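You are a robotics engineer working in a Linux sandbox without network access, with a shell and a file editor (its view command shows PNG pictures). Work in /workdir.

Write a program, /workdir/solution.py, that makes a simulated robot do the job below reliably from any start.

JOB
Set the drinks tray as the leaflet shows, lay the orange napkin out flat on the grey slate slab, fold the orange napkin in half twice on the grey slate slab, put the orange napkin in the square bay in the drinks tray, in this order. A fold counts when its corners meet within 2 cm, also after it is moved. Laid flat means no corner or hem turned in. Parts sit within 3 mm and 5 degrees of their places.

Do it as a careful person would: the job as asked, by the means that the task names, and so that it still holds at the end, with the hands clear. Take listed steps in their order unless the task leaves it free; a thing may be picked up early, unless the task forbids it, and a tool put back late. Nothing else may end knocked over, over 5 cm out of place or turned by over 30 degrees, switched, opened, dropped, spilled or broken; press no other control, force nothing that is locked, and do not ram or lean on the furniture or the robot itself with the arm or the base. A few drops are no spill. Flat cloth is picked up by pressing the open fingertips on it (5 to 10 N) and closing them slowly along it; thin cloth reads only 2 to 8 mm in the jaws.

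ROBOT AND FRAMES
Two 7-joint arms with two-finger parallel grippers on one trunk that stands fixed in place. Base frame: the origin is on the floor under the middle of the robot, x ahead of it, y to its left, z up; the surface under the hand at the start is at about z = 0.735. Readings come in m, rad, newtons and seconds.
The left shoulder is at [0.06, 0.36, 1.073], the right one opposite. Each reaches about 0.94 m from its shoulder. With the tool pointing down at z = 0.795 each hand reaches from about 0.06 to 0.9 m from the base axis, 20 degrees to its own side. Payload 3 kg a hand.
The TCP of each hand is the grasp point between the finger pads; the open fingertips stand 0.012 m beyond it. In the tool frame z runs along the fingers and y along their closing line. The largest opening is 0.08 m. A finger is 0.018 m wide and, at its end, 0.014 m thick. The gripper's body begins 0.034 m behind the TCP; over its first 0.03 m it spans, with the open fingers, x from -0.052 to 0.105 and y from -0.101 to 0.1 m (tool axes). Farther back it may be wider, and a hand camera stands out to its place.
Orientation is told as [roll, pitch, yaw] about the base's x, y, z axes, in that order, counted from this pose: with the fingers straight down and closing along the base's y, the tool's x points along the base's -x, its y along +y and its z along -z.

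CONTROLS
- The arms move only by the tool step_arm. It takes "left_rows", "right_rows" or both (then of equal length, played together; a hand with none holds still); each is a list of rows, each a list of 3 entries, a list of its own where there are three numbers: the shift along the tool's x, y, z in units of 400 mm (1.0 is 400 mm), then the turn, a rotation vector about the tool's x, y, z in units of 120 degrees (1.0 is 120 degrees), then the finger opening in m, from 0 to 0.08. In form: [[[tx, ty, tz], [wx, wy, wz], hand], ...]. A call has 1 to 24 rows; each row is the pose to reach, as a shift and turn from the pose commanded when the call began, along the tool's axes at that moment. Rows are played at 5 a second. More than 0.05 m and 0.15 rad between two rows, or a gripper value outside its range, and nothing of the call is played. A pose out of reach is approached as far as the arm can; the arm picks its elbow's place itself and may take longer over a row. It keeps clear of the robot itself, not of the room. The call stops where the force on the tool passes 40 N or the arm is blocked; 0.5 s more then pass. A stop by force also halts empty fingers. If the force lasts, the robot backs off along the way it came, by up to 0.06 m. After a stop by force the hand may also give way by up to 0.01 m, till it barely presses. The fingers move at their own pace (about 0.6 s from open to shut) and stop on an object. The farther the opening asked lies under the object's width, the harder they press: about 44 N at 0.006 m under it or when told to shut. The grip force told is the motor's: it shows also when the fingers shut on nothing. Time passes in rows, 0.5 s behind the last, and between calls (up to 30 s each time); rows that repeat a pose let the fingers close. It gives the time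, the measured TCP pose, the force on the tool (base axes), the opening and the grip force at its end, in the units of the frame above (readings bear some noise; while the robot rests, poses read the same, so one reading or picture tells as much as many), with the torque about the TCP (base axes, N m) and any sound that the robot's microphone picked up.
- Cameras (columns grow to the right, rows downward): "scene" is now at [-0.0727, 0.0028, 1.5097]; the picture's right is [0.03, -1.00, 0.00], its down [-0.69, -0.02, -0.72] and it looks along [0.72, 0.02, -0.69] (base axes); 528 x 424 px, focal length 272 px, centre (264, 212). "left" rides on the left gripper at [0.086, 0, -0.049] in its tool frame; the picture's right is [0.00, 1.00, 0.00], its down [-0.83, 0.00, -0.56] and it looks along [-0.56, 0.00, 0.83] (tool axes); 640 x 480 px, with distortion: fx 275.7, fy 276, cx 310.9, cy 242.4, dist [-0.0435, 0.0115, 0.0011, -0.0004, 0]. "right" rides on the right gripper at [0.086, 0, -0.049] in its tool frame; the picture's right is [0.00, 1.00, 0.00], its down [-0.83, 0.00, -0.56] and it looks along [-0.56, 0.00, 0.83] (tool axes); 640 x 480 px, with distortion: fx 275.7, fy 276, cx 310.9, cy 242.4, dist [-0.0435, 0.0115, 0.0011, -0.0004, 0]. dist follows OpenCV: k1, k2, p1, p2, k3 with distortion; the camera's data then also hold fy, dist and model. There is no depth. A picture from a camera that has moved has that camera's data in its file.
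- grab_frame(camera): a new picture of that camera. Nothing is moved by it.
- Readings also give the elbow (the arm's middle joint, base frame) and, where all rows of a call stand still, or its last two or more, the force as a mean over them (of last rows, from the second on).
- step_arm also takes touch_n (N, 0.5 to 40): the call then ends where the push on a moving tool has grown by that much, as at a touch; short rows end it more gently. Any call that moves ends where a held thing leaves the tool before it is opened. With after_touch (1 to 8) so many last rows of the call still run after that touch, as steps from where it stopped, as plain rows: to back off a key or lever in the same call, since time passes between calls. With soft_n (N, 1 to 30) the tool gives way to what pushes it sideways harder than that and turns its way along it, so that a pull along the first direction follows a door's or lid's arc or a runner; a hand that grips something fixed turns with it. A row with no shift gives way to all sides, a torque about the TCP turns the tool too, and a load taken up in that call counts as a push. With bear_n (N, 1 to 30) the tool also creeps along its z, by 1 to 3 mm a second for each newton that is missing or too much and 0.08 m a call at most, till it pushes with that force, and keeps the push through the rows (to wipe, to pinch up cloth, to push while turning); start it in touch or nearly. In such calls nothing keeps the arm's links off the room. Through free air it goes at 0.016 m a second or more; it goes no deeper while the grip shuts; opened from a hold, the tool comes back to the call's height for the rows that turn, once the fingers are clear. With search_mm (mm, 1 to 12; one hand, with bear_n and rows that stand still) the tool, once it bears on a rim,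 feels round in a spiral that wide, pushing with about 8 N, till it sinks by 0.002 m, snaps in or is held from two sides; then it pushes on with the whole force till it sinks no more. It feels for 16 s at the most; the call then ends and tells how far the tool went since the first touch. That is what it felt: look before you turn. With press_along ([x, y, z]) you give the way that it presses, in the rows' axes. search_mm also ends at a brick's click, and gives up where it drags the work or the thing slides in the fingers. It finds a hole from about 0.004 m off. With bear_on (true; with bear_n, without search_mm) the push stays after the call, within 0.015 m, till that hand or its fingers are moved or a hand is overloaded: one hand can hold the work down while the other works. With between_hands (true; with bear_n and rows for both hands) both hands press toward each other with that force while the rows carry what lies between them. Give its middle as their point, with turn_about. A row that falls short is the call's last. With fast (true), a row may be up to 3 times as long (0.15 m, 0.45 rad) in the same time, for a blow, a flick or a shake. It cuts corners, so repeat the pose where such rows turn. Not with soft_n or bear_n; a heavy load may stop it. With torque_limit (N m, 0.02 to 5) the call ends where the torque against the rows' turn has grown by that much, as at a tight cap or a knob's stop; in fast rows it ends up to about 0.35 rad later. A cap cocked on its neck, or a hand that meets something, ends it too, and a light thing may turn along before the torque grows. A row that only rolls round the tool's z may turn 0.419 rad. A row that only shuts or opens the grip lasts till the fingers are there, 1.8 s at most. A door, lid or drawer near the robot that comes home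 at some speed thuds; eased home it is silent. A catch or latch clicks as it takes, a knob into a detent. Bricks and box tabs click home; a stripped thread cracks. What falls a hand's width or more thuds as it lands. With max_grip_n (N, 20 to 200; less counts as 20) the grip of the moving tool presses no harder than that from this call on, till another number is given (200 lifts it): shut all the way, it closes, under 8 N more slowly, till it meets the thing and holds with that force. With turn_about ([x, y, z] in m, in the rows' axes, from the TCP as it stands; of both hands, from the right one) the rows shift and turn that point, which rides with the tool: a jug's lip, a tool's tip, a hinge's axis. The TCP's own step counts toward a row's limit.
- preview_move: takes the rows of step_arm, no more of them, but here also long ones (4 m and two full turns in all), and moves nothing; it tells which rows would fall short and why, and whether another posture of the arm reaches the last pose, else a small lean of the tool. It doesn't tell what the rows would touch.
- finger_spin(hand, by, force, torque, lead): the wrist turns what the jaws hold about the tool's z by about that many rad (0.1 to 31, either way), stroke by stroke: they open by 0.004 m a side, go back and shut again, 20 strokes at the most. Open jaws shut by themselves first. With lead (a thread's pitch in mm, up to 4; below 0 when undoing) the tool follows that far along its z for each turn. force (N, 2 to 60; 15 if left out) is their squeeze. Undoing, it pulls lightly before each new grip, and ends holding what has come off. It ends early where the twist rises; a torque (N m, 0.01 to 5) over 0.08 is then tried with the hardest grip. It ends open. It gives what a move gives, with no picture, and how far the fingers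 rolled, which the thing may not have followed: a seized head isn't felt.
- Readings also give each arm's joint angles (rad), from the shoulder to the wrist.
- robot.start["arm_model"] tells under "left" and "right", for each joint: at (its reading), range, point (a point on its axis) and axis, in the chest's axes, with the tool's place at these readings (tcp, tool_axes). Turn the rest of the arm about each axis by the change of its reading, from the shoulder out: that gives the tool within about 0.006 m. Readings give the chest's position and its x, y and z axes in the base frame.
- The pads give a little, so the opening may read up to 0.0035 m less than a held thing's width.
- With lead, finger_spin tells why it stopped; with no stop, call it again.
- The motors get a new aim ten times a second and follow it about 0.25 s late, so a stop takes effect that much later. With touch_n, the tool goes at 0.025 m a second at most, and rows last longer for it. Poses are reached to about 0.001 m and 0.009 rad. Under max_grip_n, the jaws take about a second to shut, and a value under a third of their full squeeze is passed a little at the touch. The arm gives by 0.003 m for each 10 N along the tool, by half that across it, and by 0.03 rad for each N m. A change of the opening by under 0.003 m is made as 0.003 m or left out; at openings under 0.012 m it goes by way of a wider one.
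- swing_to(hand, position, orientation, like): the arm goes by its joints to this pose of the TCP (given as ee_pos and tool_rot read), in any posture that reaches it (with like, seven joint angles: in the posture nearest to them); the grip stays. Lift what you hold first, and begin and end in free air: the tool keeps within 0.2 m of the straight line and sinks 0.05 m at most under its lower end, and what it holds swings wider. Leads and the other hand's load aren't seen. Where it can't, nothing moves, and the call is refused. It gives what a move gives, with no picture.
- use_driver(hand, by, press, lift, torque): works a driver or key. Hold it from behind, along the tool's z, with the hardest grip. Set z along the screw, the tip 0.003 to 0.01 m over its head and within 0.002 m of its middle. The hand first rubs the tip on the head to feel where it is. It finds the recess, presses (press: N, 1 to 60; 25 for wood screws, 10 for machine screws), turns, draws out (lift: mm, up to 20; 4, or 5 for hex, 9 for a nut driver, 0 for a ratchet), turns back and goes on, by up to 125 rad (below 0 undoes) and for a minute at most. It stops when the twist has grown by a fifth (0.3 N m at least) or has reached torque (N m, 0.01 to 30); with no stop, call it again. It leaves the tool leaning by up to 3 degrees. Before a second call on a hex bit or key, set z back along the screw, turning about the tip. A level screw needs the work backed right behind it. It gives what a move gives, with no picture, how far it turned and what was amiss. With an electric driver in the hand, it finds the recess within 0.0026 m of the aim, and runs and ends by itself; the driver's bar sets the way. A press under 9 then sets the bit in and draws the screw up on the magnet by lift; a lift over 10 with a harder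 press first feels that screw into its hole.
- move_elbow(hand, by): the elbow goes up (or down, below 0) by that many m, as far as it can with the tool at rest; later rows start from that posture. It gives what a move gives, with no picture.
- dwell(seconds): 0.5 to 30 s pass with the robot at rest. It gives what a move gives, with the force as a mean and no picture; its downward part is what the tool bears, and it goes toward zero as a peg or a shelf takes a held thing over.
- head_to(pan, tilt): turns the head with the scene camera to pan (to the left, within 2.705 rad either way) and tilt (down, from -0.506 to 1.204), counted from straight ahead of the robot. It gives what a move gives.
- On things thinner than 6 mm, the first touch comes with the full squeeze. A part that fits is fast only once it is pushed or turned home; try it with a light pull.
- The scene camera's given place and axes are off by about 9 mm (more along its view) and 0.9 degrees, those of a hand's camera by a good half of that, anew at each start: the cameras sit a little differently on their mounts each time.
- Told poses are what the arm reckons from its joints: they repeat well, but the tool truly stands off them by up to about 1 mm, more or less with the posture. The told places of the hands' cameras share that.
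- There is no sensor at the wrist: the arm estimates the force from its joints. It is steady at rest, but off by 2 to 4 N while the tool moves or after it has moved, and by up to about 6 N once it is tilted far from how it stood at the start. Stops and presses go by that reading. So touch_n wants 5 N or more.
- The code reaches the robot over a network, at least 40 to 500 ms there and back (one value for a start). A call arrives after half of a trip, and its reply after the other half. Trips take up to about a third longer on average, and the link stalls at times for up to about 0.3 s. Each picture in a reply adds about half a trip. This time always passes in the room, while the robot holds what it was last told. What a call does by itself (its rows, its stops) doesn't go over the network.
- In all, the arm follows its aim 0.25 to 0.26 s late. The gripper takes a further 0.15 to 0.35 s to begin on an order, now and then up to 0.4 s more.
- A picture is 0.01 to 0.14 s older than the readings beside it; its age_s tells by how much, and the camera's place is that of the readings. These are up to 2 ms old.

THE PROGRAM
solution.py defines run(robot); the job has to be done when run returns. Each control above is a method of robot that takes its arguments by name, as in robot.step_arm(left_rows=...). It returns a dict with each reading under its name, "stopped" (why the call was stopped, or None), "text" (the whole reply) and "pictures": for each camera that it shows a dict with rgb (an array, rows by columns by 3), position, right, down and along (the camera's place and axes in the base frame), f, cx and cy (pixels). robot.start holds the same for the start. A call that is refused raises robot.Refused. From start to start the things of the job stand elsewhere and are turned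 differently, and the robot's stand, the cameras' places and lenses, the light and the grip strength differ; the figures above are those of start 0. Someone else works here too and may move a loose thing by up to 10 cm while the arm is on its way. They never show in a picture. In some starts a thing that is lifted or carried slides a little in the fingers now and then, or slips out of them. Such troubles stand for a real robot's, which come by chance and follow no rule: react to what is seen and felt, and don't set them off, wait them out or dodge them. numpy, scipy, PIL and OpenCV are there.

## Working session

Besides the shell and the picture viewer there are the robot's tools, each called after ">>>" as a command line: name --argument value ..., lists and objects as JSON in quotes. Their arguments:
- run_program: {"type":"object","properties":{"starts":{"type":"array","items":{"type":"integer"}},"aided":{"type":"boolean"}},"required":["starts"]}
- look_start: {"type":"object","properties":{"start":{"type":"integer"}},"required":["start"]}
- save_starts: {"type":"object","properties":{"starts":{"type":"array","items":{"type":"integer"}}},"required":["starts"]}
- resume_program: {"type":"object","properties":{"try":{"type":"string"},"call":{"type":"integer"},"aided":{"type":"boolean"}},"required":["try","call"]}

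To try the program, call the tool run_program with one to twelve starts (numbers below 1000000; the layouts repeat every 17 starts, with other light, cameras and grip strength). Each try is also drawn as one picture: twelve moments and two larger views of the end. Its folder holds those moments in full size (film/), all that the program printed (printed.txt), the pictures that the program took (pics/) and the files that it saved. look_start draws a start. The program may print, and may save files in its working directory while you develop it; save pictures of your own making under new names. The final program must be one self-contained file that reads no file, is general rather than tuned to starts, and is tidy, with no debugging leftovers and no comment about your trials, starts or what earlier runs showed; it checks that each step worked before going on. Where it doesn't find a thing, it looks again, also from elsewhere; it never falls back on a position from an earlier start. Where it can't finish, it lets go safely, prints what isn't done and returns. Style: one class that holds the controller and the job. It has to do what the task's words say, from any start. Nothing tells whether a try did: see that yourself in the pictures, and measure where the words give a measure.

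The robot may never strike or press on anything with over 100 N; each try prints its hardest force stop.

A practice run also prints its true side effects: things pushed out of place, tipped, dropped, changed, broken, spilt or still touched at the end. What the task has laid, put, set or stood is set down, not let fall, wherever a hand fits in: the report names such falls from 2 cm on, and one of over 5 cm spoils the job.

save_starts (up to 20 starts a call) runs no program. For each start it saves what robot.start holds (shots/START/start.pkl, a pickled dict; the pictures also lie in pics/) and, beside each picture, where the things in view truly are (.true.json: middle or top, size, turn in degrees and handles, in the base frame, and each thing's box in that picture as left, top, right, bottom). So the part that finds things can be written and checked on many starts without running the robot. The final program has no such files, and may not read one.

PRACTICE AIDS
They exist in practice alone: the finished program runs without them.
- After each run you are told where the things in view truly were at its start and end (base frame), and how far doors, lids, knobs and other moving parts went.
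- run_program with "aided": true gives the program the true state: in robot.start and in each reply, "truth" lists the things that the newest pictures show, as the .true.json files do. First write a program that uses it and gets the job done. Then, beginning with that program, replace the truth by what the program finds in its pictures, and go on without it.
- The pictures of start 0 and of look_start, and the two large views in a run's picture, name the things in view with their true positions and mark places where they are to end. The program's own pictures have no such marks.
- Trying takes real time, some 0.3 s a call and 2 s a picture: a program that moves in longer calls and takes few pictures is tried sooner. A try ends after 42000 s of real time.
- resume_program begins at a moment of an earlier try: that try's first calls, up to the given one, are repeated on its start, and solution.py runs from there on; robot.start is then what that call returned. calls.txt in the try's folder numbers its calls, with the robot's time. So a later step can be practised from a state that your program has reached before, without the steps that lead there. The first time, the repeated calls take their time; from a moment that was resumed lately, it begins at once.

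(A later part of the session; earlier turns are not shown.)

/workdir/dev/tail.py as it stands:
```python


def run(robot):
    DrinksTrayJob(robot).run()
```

View /workdir/v/a.png

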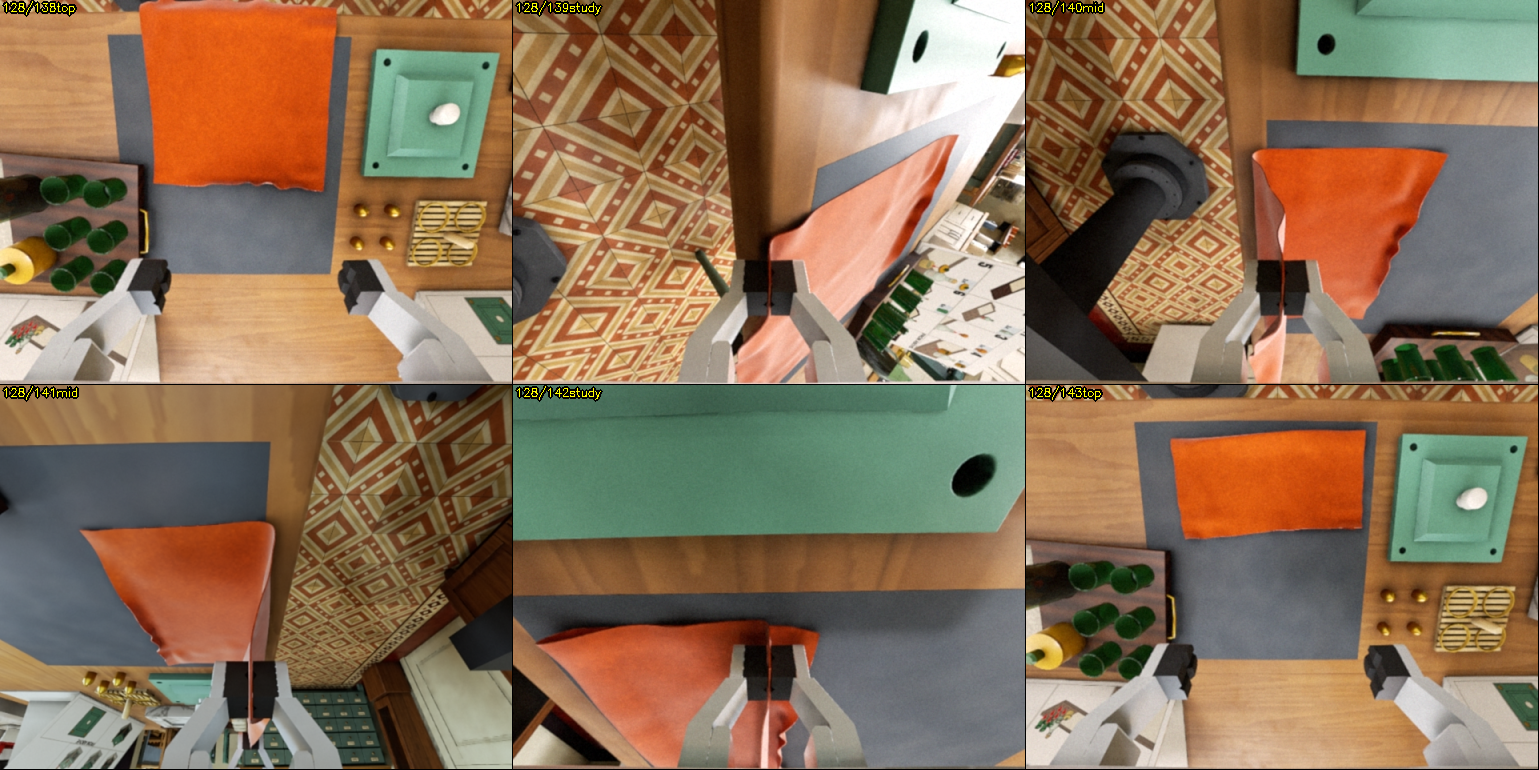

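```bash
cd /workdir; wc -l dev/p*.py dev/tail.py; cat dev/build.sh
```

```text
   175 dev/p0_head.py
    79 dev/p1_motion.py
    95 dev/p2_camera.py
    99 dev/p3_trayvision.py
   245 dev/p4_partvision.py
   142 dev/p5_plan.py
   388 dev/p6_tray.py
   118 dev/p7_clothvision.py
   389 dev/p8_cloth.py
   213 dev/p9_fold.py
    10 dev/pv.py
     4 dev/tail.py
  1957 total
#!/bin/bash
cd /workdir
if [ -z "$1" ]; then cat dev/p[0-9]*.py dev/tail.py | sed '/^ *self\.\(rel\|note\)(/d; s/except Mishap as mishap/except Mishap/; s/self\.ROUNDS/40/' > solution.py; else cat dev/p[0-9]*.py dev/xlib.py $(for f in "$@"; do echo dev/$f; done) > solution.py; fi
python3 dev/lint.py
```

```bash
cd /workdir; cat dev/p0_head.py; cat dev/p9_fold.py
```

```text
"""Set the drinks tray, then spread the napkin on the slab, fold it twice and put it in the tray's bay."""

import contextlib
import itertools
from types import SimpleNamespace

import cv2
import numpy as np
from scipy import ndimage
from scipy.optimize import least_squares
from scipy.spatial.transform import Rotation

STEPS = ("set the drinks tray", "lay the napkin out flat", "fold the napkin twice", "put the napkin in the bay")
HANDS = ("left", "right")
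SIDE = {"left": 1.0, "right": -1.0}
OTHER = {"left": "right", "right": "left"}
UP = np.array([0.0, 0.0, 1.0])
FINGERS_DOWN = np.diag([-1.0, 1.0, -1.0])
TABLE = 0.735

# Sections of a finger: z, half width, inner and outer face counted from the pad.
FINGER = ((0.012, 0.009, 0.0, 0.014), (-0.008, 0.009, 0.0, 0.016), (-0.009, 0.009, 0.005, 0.016),
          (-0.022, 0.011, 0.011, 0.026), (-0.04, 0.011, 0.009, 0.027))
# The hand as boxes (low and high corner) and drums (radius, from z, to z) in the tool frame.
HAND_BOXES = np.array([[(-19, -104, -122), (19, 104, -34)], [(-26, -65, -110), (26, 65, -58)], [(-32, 0, -157), (32, 90, -115)],
                       [(-53, -17, -82), (-26, 17, -43)], [(72, -24, -88), (116, 24, -44)], [(26, -10, -100), (80, 10, -68)]]) / 1000
HAND_CORNERS = np.array([corner for box in HAND_BOXES for corner in itertools.product(*box.T)])
HAND_DRUMS = ((0.033, -0.11, -0.08), (0.044, -0.29, -0.107))
WRIST_BACK, WRIST_ASIDE, ARM_LENGTH = 0.207, 0.088, 0.719
REST_POSTURE = (-0.6, -0.5, 0.05, 2.7, 0.0, 1.0, -0.8)
# With the elbow out, a hand at the table's edge can point down and ahead: the postures for both.
EDGE_POSTURES = {"left": ((-1.4, 0.7, 1.3, 2.4, -1.0, 1.1, -0.8), (-1.8, 1.1, 1.3, 2.6, -2.3, 0.8, 0.0)),
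                 "right": ((-0.1, 0.8, 1.0, 1.8, -0.9, 0.9, -0.3), (0.0, 0.9, 0.95, 1.95, -1.9, 0.7, 0.6))}
EYE, GAZE = np.array([0.086, 0.0, -0.049]), np.array([-0.56, 0.0, 0.83])

# The tray in its own frame: u runs from the bay to the glasses, v to the left of that.
TRAY_HALF = np.array([0.195, 0.102])
TRAY_TOP, TRAY_FLOOR = TABLE + 0.022, TABLE + 0.009
BAY_MIDDLE, BAY_HALF = np.array([-0.095, 0.0]), np.array([0.092, 0.094])
SEATS = {"decanter": [(0.036, 0.046)], "pot": [(0.036, -0.05)],
         "glass": [(u, v) for u in (0.106, 0.162) for v in (0.064, 0.0, -0.064)]}
SEAT_RADIUS = {"decanter": 0.0288, "pot": 0.0288, "glass": 0.0176}
LEAFLET_WIDTH = 0.42

# The parts are round: (radius, height) from the foot up.
PROFILES = {kind: np.array(profile) / 1000 for kind, profile in {
    "decanter": [(26.5, 0), (28, 2.7), (28, 75), (12.9, 100), (12.2, 121), (14.3, 122.6), (14.9, 128)],
    "stopper": [(6.1, 0), (7.5, 3.2), (7.8, 15), (10, 15.2), (14.8, 18.2), (14.7, 30.7), (8.7, 37.3)],
    "pot": [(24.7, 0), (27.9, 3.2), (27.9, 46.6), (27.1, 48.2)],
    "lid": [(20.5, 0), (22.5, 5.8), (27.6, 6.1), (28.2, 10.6), (7.7, 15.6), (9, 27.5), (5.7, 31.2)],
    "glass": [(16.8, 0), (18.8, 54.2)],
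    "ring": [(19, 0), (19, 16)]}.items()}
# Shapes whose outlines show within those of the parts.
INSIDES = {kind: np.array(profile) / 1000 for kind, profile in {
    "decanter": [(24.2, 6.5), (25.3, 73.5), (18.7, 84)],
    "pot": [(23.3, 48.2), (23.3, 48.4)],
    "lid": [(7.7, 15.6), (9, 27.5), (5.7, 31.2)],
    "glass": [(15.5, 11.4), (17, 53.8)]}.items()}
# What to look for round each part's axis: colour, height, inner and outer radius, weight.
MARKS = {
    "pot": [("yellow", 0.047, 0.0235, 0.028, 0.7), ("dark", 0.047, 0, 0.02, 0.5), ("dark", 0.047, 0.024, 0.028, -0.5), ("yellow", 0.047, 0.034, 0.04, -0.5)],
    "lid": [("yellow", 0.01, 0.012, 0.026, 0.8), ("green", 0.027, 0, 0.006, 0.4), ("green", 0.027, 0.012, 0.017, -0.8), ("yellow", 0.01, 0.033, 0.04, -0.8)],
    "glass": [("green", 0.008, 0, 0.014, 0.6), ("green", 0.045, 0, 0.016, 0.6), ("green", 0.025, 0.025, 0.032, -1.0)],
    "decanter": [("wine", 0.012, 0, 0.023, 0.6), ("wine", 0.07, 0, 0.023, 0.6), ("wine", 0.04, 0.038, 0.05, -1.2)],
    "stopper": [("amber", 0.026, 0, 0.013, 1.2), ("amber", 0.026, 0.019, 0.027, -1.2)],
    "ring": [("walnut", 0.012, 0.008, 0.018, 1.2), ("walnut", 0.012, 0.024, 0.032, -1.5)]}
# What shows of each part however it lies: a colour, and the height and radius of a ball full of it.
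BLOBS = {"pot": ("yellow", 0.022, 0.022), "lid": ("yellow", 0.008, 0.018), "glass": ("green", 0.027, 0.015),
         "decanter": ("wine", 0.043, 0.024), "stopper": ("amber", 0.024, 0.011)}
# The ways a fallen part may point: tilt from upright and step between headings, in degrees.
TUMBLES = ((0, 360), (22, 40), (45, 24), (68, 15), (90, 6), (112, 20), (137, 24), (179, 360))
# Freedoms of a fit are rows of a shift of the part's foot and a change of its axis.
SLIDING, FLOATING = np.eye(6)[:2], np.eye(6)[:3]
COUNTS = {"pot": 1, "lid": 1, "glass": 6, "decanter": 1, "stopper": 1, "ring": 1}
# How high over its foot the fingertips take each part, and how wide it is there.
GRIPS = {"decanter": (0.098, 0.027), "stopper": (0.0185, 0.029), "pot": (0.033, 0.056), "lid": (0.0175, 0.017), "glass": (0.035, 0.037)}
# The part that each closure sits in, and how deep.
CLOSES = {"stopper": ("decanter", 0.015), "lid": ("pot", 0.006)}
# Where each hand looks from in a survey: x, y counted from the tray, z, yaw, pitch.
TOURS = {"left": ((0.66, 0.16, 0.98, 0.0, 0.15), (0.68, -0.01, 0.95, 0.0, 0.15), (0.74, 0.16, 0.98, -1.57, 0.1),
                  (0.73, 0.06, 0.94, -3.14, 0.45), (0.6, 0.1, 0.94, -3.14, 0.45)),
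         "right": ((0.66, -0.02, 0.98, 0.0, 0.15), (0.64, -0.28, 0.98, 0.0, 0.15), (0.74, -0.18, 0.98, 1.57, 0.1),
                   (0.73, -0.04, 0.94, 3.14, 0.45), (0.59, -0.27, 0.95, 3.14, 0.45), (0.79, -0.3, 0.96, 3.14, 0.5))}
# Close looks at the empty tray, which pin down how each camera sits on its hand.
CLOSE_LOOKS = {"left": ((0.72, 0.08, 0.835, -1.4, 0.0), (0.75, 0.04, 0.835, -0.3, -0.15)),
               "right": ((0.74, -0.06, 0.835, 1.4, 0.0), (0.75, -0.02, 0.835, 0.3, -0.15))}
PITCHES, YAWS = np.radians(np.arange(-140, 141, 2.5)), np.radians(np.arange(-180, 180, 7.5))

NAPKIN = 0.26
# The strip of table top in front of the slab.
TABLE_MARGIN = 0.0295
# The height of the TCP with the fingertips on flat cloth, and the leans tried for that.
ON_CLOTH, LEANS = TABLE + 0.0135, sorted(np.arange(-0.6, 0.61, 0.03), key=abs)
# The yaws at which the hands work side by side, with their cameras on the outside.
ABREAST = {"left": -np.pi / 2, "right": np.pi / 2}
# The outward directions of the right, far, left and near hem.
HEMS = np.array([(0.0, -1.0), (1.0, 0.0), (0.0, 1.0), (-1.0, 0.0)])
# How far a hem is slid out over the table's edge, and the tilt at which a finger gets under it there.
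OVERHANG, SCOOP_TILT = 0.02, 0.65
# How far from a corner the fingers take the hem, and what the jaws read at least with cloth in them.
INSET, THINNEST = 0.014, 0.0004
# For each fold: the hem's length and, for each hand, how far it strokes out to its corner, how far it
# leans away from the other, and how far off it puts the hem down to allow for the way that settles.
FIRST_FOLD = dict(width=NAPKIN, strokes={"left": 0.03, "right": 0.03}, apart={"left": 0.0, "right": 0.24},
                  allowance={"left": (0.002, 0.003), "right": (0.001, -0.004)})
SECOND_FOLD = dict(width=NAPKIN / 2, strokes={"left": 0.025, "right": 0.0}, apart={"left": 0.12, "right": 0.24},
                   allowance={"left": (-0.006, 0.005), "right": (-0.006, -0.002)})


class Unfinished(Exception):
    """A step of the job could not be done."""


class Mishap(Exception):
    """A move with the napkin went otherwise than planned."""


def attitude(yaw=0.0, pitch=0.0, roll=0.0):
    """Tool axes (as columns) for angles counted from the fingers-down pose."""
    return Rotation.from_euler("xyz", [roll, pitch, yaw]).as_matrix() @ FINGERS_DOWN


def turn_between(a, b):
    return Rotation.from_matrix(a.T @ b).as_rotvec()


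def turned(axes, rotvec):
    return axes @ rotation(rotvec)


def swing(a, b):
    """The shortest rotation vector that takes direction a to direction b."""
    normal = np.cross(a, b)
    return unit(normal) * np.arctan2(length(normal), np.sum(a * b, axis=-1))[..., None]


def rotation(rotvec):
    return Rotation.from_rotvec(rotvec).as_matrix()


def length(v):
    return np.linalg.norm(v, axis=-1)


def unit(v):
    v = np.asarray(v, float)
    return v / np.maximum(length(v), 1e-12)[..., None]


def heading(angle):
    return np.stack([np.cos(angle), np.sin(angle)], axis=-1)


def bearing(v):
    return np.arctan2(v[..., 1], v[..., 0])


def across(v):
    return np.stack([-v[..., 1], v[..., 0]], axis=-1)


def wrap(angle, period=2 * np.pi):
    return (angle + period / 2) % period - period / 2


def ramp(value, low, high):
    return np.clip((value - low) / (high - low), 0.0, 1.0)


def at(xy, z):
    """Points of the plan view lifted to height z."""
    xy = np.asarray(xy, float)[..., :2]
    return np.concatenate([xy, np.broadcast_to(z, xy.shape[:-1])[..., None]], axis=-1)



    # ------------------------------------------- folding and stowing the napkin

    @staticmethod
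    def tip_pose(hand, spot, height, tilt, apart=0.0, turn=0.0):
        """The pose with the fingertips here, the jaws closing fore and aft, and the fingers tilted to point ahead."""
        axes = rotation(turn * UP) @ rotation([0.0, -tilt, 0.0]) @ attitude(ABREAST[hand], -apart)
        return at(spot, TABLE + height) - FINGER[0][0] * axes[:, 2], axes

    def folding_pose(self, hand, spot, height, apart, turn=0.0):
        """The pose as upright and as near to this height as the reach and the room allow, and its tilt."""
        tilts = np.arange(0.0, 0.9, 0.02)
        positions, axes = map(np.array, zip(*(self.tip_pose(hand, spot, height + 0.015 * tilt, tilt, apart, turn) for tilt in tilts)))
        positions[:, 2] = np.maximum(positions[:, 2], TABLE + 0.006 - (axes[:, 2] @ HAND_CORNERS.T).min(axis=1))
        room = self.clearance(hand, positions, axes, 0.02, self.obstacles())
        best = np.argmax(5 * np.minimum(room, 0.005) + np.minimum(self.spare_reach(hand, positions, axes), 0.003))
        return self.within_reach(hand, positions[best], axes[best]), tilts[best]

    def slide_out(self, napkin, lane):
        """Draw the near hem out over the table's edge; gives its two corners."""
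        self.draw_hem(napkin, 3, np.array([self.edge - OVERHANG, lane]))
        depths, napkin = length(napkin.sides[[0, 2]]), self.survey_napkin()
        ends = napkin.outline[napkin.outline[:, 0] < self.edge + 0.045, 1]
        hems = napkin.points[[1, 2], 0] - depths
        self.note((hems, self.edge))
        if len(ends) < 4 or np.abs(hems - self.edge + OVERHANG).max() > 0.012:
            raise Mishap("the napkin's hem does not lie along the table's edge")
        hems = (hems + self.edge - OVERHANG) / 2
        return {"right": np.array([hems[0], ends.min() + 0.002]), "left": np.array([hems[1], ends.max() - 0.003])}

    def scoop(self, lanes, strokes, apart):
        """Raise a finger of each hand under the overhanging hem, stroke that out to the side and close on it, which takes all layers."""
        def pose(hand, back, height, aside, opening=0.08):
            ahead, up = (-back, height) + opening / 2 * heading(SCOOP_TILT) + FINGER[0][1] * apart[hand] * across(heading(SCOOP_TILT))
            return self.tip_pose(hand, (self.edge + ahead, lanes[hand] + SIDE[hand] * aside), up, SCOOP_TILT, apart[hand])

        self.make_room_for(next(iter(lanes)))
        for hand in lanes:
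            position, axes = pose(hand, 0.05, 0.13, 0.05)
            upright = position + 0.06 * UP, attitude(ABREAST[hand])
            if not self.swing_arm(hand, *upright, EDGE_POSTURES[hand][0]):
                self.travel(hand, *upright)
                self.swing_arm(hand, *upright, EDGE_POSTURES[hand][0])
            self.swing_arm(hand, position, axes, EDGE_POSTURES[hand][1])
            self.through(hand, [pose(hand, 0.045, height, 0.05) for height in (0.06, -0.027)], 0.08, 0.025)
        for hand in lanes:
            inside = -strokes[hand]
            for stops, step in ((((0.045, -0.027),), 0.02), (((0.002, -0.027), (0.002, -0.027), (0.002, 0.004)), 0.006)):
                self.through(hand, [pose(hand, *stop, inside) for stop in stops], step=step)
                self.check_arrival(hand, pose(hand, *stops[-1], inside)[0])
            closing = [(*pose(hand, 0.002, 0.005, inside, w), max(w - 0.004, 0.008)) for w in np.linspace(0.08, 0.008, 19)]
            stroking = [(*pose(hand, 0.002, 0.005, aside, 0.008), 0.008) for aside in np.arange(inside, 0.001, 0.005)]
            self.play({hand: closing}, max_grip_n=20)
            self.play({hand: stroking + [(*pose(hand, 0.002, 0.005, 0.0, w), 0.0) for w in (0.008, 0.004, 0.0)]})
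            self.play({hand: [(*pose(hand, 0.002, 0.005, 0.0, 0.0), 0.0)]})
            self.pinching.add(hand)
        self.rel('shut')
        self.check_pinches()

    def take_hem(self, napkin, lane, insets, strokes, apart):
        """Get the near hem into the hands, each so far in from the corner named for it; gives the corners and the hands' lanes."""
        depth = length(napkin.sides[0])
        for _ in range(3):
            try:
                corners = self.slide_out(napkin, lane)
                lanes = {hand: corners[side][1] - SIDE[side] * inset for hand, (side, inset) in insets.items()}
                self.scoop(lanes, strokes, apart)
                return corners, lanes
            except Mishap as mishap:
                self.note(mishap)
                self.release(insets)
                self.draw_hem(self.survey_napkin(), 1, np.array([self.slab[0, 0] + 0.015 + depth, lane]))
                napkin = self.survey_napkin()
                if abs(length(napkin.sides[[0, 2]]) - depth).max() > 0.012:
                    break
        raise Mishap("the hands do not get hold of the napkin's hem")

    def far_corner(self, hand, point):
        """The corner near this point where the far hem of the lying half meets its side."""
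        napkin = self.see_napkin(self.look(hand), TABLE + 0.004)
        ahead, out = ((napkin.outline - point) * (1, SIDE[hand])).T if napkin else np.zeros((2, 0))
        side = out[(np.abs(ahead + 0.04) < 0.018) & (np.abs(out) < 0.045)]
        end = ahead[(np.abs(out - np.median(side) + 0.035) < 0.025) & (np.abs(ahead) < 0.045)] if len(side) else []
        if len(end) < 5:
            raise Mishap("the napkin has not followed the hands")
        return point + (np.median(end), SIDE[hand] * np.median(side))

    def folding_lane(self, width):
        """Where the middle of a napkin this wide has to lie for the right hand to fold it most upright."""
        lanes = np.arange(self.slab[0, 1] + 0.02 + width / 2, self.slab[1, 1] - 0.012 - width / 2, 0.007)
        return min(lanes, key=lambda lane: 0.1 * abs(lane - self.stage[1]) + sum(
            self.folding_pose("right", (self.slab[0, 0] + ahead, lane - width / 2 + 0.013), 0.009, 0.24)[1] for ahead in (0.115, 0.125, 0.145)))

    def fold(self, napkin, width, strokes, apart, allowance):
        """Take the near corners over to the far ones."""
        lane = self.folding_lane(width)
        corners, lanes = self.take_hem(napkin, lane, {hand: (hand, INSET) for hand in HANDS}, strokes, apart)
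        spare = {hand: self.edge - corners[hand][0] + 0.006 for hand in HANDS}

        def go(spots, stops, step, turn=0.0):
            routes = {hand: [self.folding_pose(hand, spot + ahead * heading(turn), height, apart[hand], turn)[0] for ahead, height in stops]
                      for hand, spot in spots.items()}
            self.together(routes, step)

        far, shift = self.slab[0, 0] + 0.008 + NAPKIN / 2, lane - width / 2 - corners["right"][1]
        spots = {hand: np.array([far - NAPKIN + spare[hand], lanes[hand] + shift]) for hand in HANDS}
        go(spots, ((0.055, 0.025), (0.0, 0.025), (0.04, 0.072), (0.108, 0.1)), 0.012)
        self.check_pinches()
        goals = {hand: self.far_corner(hand, np.array([far, corners[hand][1] + shift])) for hand in HANDS}
        self.rel('apex', [])
        line = unit(goals["left"] - goals["right"])
        spots = {hand: goals[hand] - SIDE[hand] * INSET * line + spare[hand] * across(line) + allowance[hand] for hand in HANDS}
        go(spots, ((-0.062, 0.08), (-0.026, 0.048), (-0.008, 0.026), (0.0, 0.009)), 0.008, bearing(-across(line)))
        self.rel('down')
        self.play({hand: [(*self.pose(hand), 0.02)] * 3 for hand in HANDS})
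        self.pinching.clear()
        go(spots, ((0.01, 0.01), (0.02, 0.01), (0.03, 0.01), (0.02, 0.06)), 0.008, bearing(-across(line)))
        layers = 0.003 + 0.0025 * NAPKIN / width
        self.stroke((goals["left"] + goals["right"]) / 2, HEMS[1], ((-0.045, 0.016), (-0.022, 0.014), *[(-0.005, layers)] * 2, (0.0, 0.04)), 0.07)
        return self.check_folded(self.survey_napkin(), width, (2,) if width < NAPKIN else (1, 2))

    def check_folded(self, napkin, width, corners=()):
        """A layer that sticks out or is turned in shows in the outline's size or shape."""
        excess = length(napkin.sides[:3]) - (NAPKIN / 2, width, NAPKIN / 2)
        frame = napkin.points.astype(np.float32)
        bulge = max(abs(cv2.pointPolygonTest(frame, point.tolist(), True)) for point in napkin.outline)
        self.note((excess, round(bulge, 4), [round(self.stagger(napkin, k), 4) for k in corners]))
        if excess.max() > 0.017 or excess.min() < -0.02 or bulge > 0.016 or any(self.stagger(napkin, k) > 0.0195 for k in corners):
            raise Mishap("the napkin's corners do not meet")
        return napkin

    def turn_napkin(self, napkin, turn, goal):
        """Press on the folded napkin's middle, turn it, and slide it to lie square at the goal."""
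        place = np.array([goal[0], self.stage[1]])
        for _ in range(4):
            middle, askew = napkin.points.mean(axis=0), bearing(across(napkin.sides[3] - napkin.sides[1]) + napkin.sides[0] - napkin.sides[2])
            if not turn and abs(askew) < 0.15 and length(middle - goal) < 0.02:
                return napkin
            self.drag(middle, place, askew + np.pi / 2 * (length(napkin.sides[0]) > 0.2), turn - askew, 0.08)
            napkin, place, turn = self.survey_napkin(), goal, 0.0
        raise Mishap("the napkin does not follow the fingers")

    def stow(self, napkin):
        """Take the folded napkin by its four hems, near the corners, and lay it in the bay."""
        bay = self.on_tray(BAY_MIDDLE)
        hand, turn = "left" if bay[1] > self.tray[1] else "right", wrap(self.tray[2] + np.pi / 2, np.pi)
        lane = min(self.stage[1], self.shoulder[hand][1] + 0.655)
        napkin = self.turn_napkin(napkin, np.pi, np.array([self.slab[0, 0] + 0.09, lane]))
        corners, lanes = self.take_hem(napkin, lane, {hand: ("right", 0.045)}, {hand: 0.0}, {hand: 0.0})
        lane = lanes[hand]
        middle = bay + (lane - (corners["left"][1] + corners["right"][1]) / 2) * across(heading(turn))

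        def over_bay(ahead, height, tilt=SCOOP_TILT):
            return self.within_reach(hand, *self.tip_pose(hand, middle + ahead * heading(turn), height, tilt, 0.0, turn))

        for route, step in (([self.tip_pose(hand, (self.edge + 0.06, lane), 0.14, SCOOP_TILT)], 0.012),
                            ([self.tip_pose(hand, (self.edge + 0.07, middle[1]), 0.15, SCOOP_TILT), over_bay(0.05, 0.155), over_bay(0.075, 0.14)], 0.02),
                            ([over_bay(0.04, 0.112), over_bay(-0.005, 0.075), over_bay(-0.046, 0.027, 0.5)], 0.01)):
            self.through(hand, route, step=step)
            self.rel('stow', ['scene', hand])
            self.check_pinches()
            self.check_arrival(hand, route[-1][0])
        self.fingers(hand, [0.02] * 3)
        self.pinching.clear()
        self.through(hand, [over_bay(-0.086, 0.067, 0.5)], step=0.008)
        napkin = self.see_round(hand, bay)
        if not napkin or not self.in_bay(self.check_folded(napkin, NAPKIN / 2).outline, -0.004).all():
            raise Mishap("the napkin does not lie within the bay")

    # ------------------------------------------------------------------ the job

    def serve_napkin(self):
        """Spread, fold and stow the napkin, beginning anew if a step spoils it."""
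        self.find_slab(self.view_from_above(np.array([0.69, self.tray[1] + 0.37])))
        for _ in range(5):
            try:
                folded, self.steps_done = self.steps_done > 1, 1
                napkin = self.spread_napkin(folded)
                self.steps_done = 2
                napkin = self.fold(napkin, **FIRST_FOLD)
                napkin = self.turn_napkin(napkin, np.pi / 2, np.array([self.slab[0, 0] + 0.15, self.folding_lane(NAPKIN / 2)]))
                napkin = self.fold(napkin, **SECOND_FOLD)
                self.steps_done = 3
                self.stow(napkin)
                return
            except Mishap as mishap:
                self.note(mishap)
                self.put_down()
        raise Unfinished("the napkin does not stay folded")

    def free_hands(self):
        """Lower what the hands hold till it touches, let go of it and bring them clear."""
        if self.pinching:
            self.put_down()
        for hand in HANDS:
            if self.held[hand]:
                part = self.carried(hand)
                for spot in self.halfway_spots(part, 0.04)[:1]:
                    self.bring(hand, self.pose(hand)[0] + spot - part.foot + 0.04 * UP, self.pose(hand)[1])
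                self.move(hand, at(self.pose(hand)[0], TABLE), step=0.005, touch_n=6)
                self.let_go(hand, self.carried(hand))
        for hand in sorted(HANDS, key=lambda hand: -self.pose(hand)[0][0]):
            self.park(hand)

    def run(self):
        try:
            self.set_tray()
            self.serve_napkin()
        except (Unfinished, self.robot.Refused) as trouble:
            print(f"Not done: {', '.join(STEPS[self.steps_done:])} ({trouble})")
        finally:
            with contextlib.suppress(self.robot.Refused):
                self.free_hands()
```

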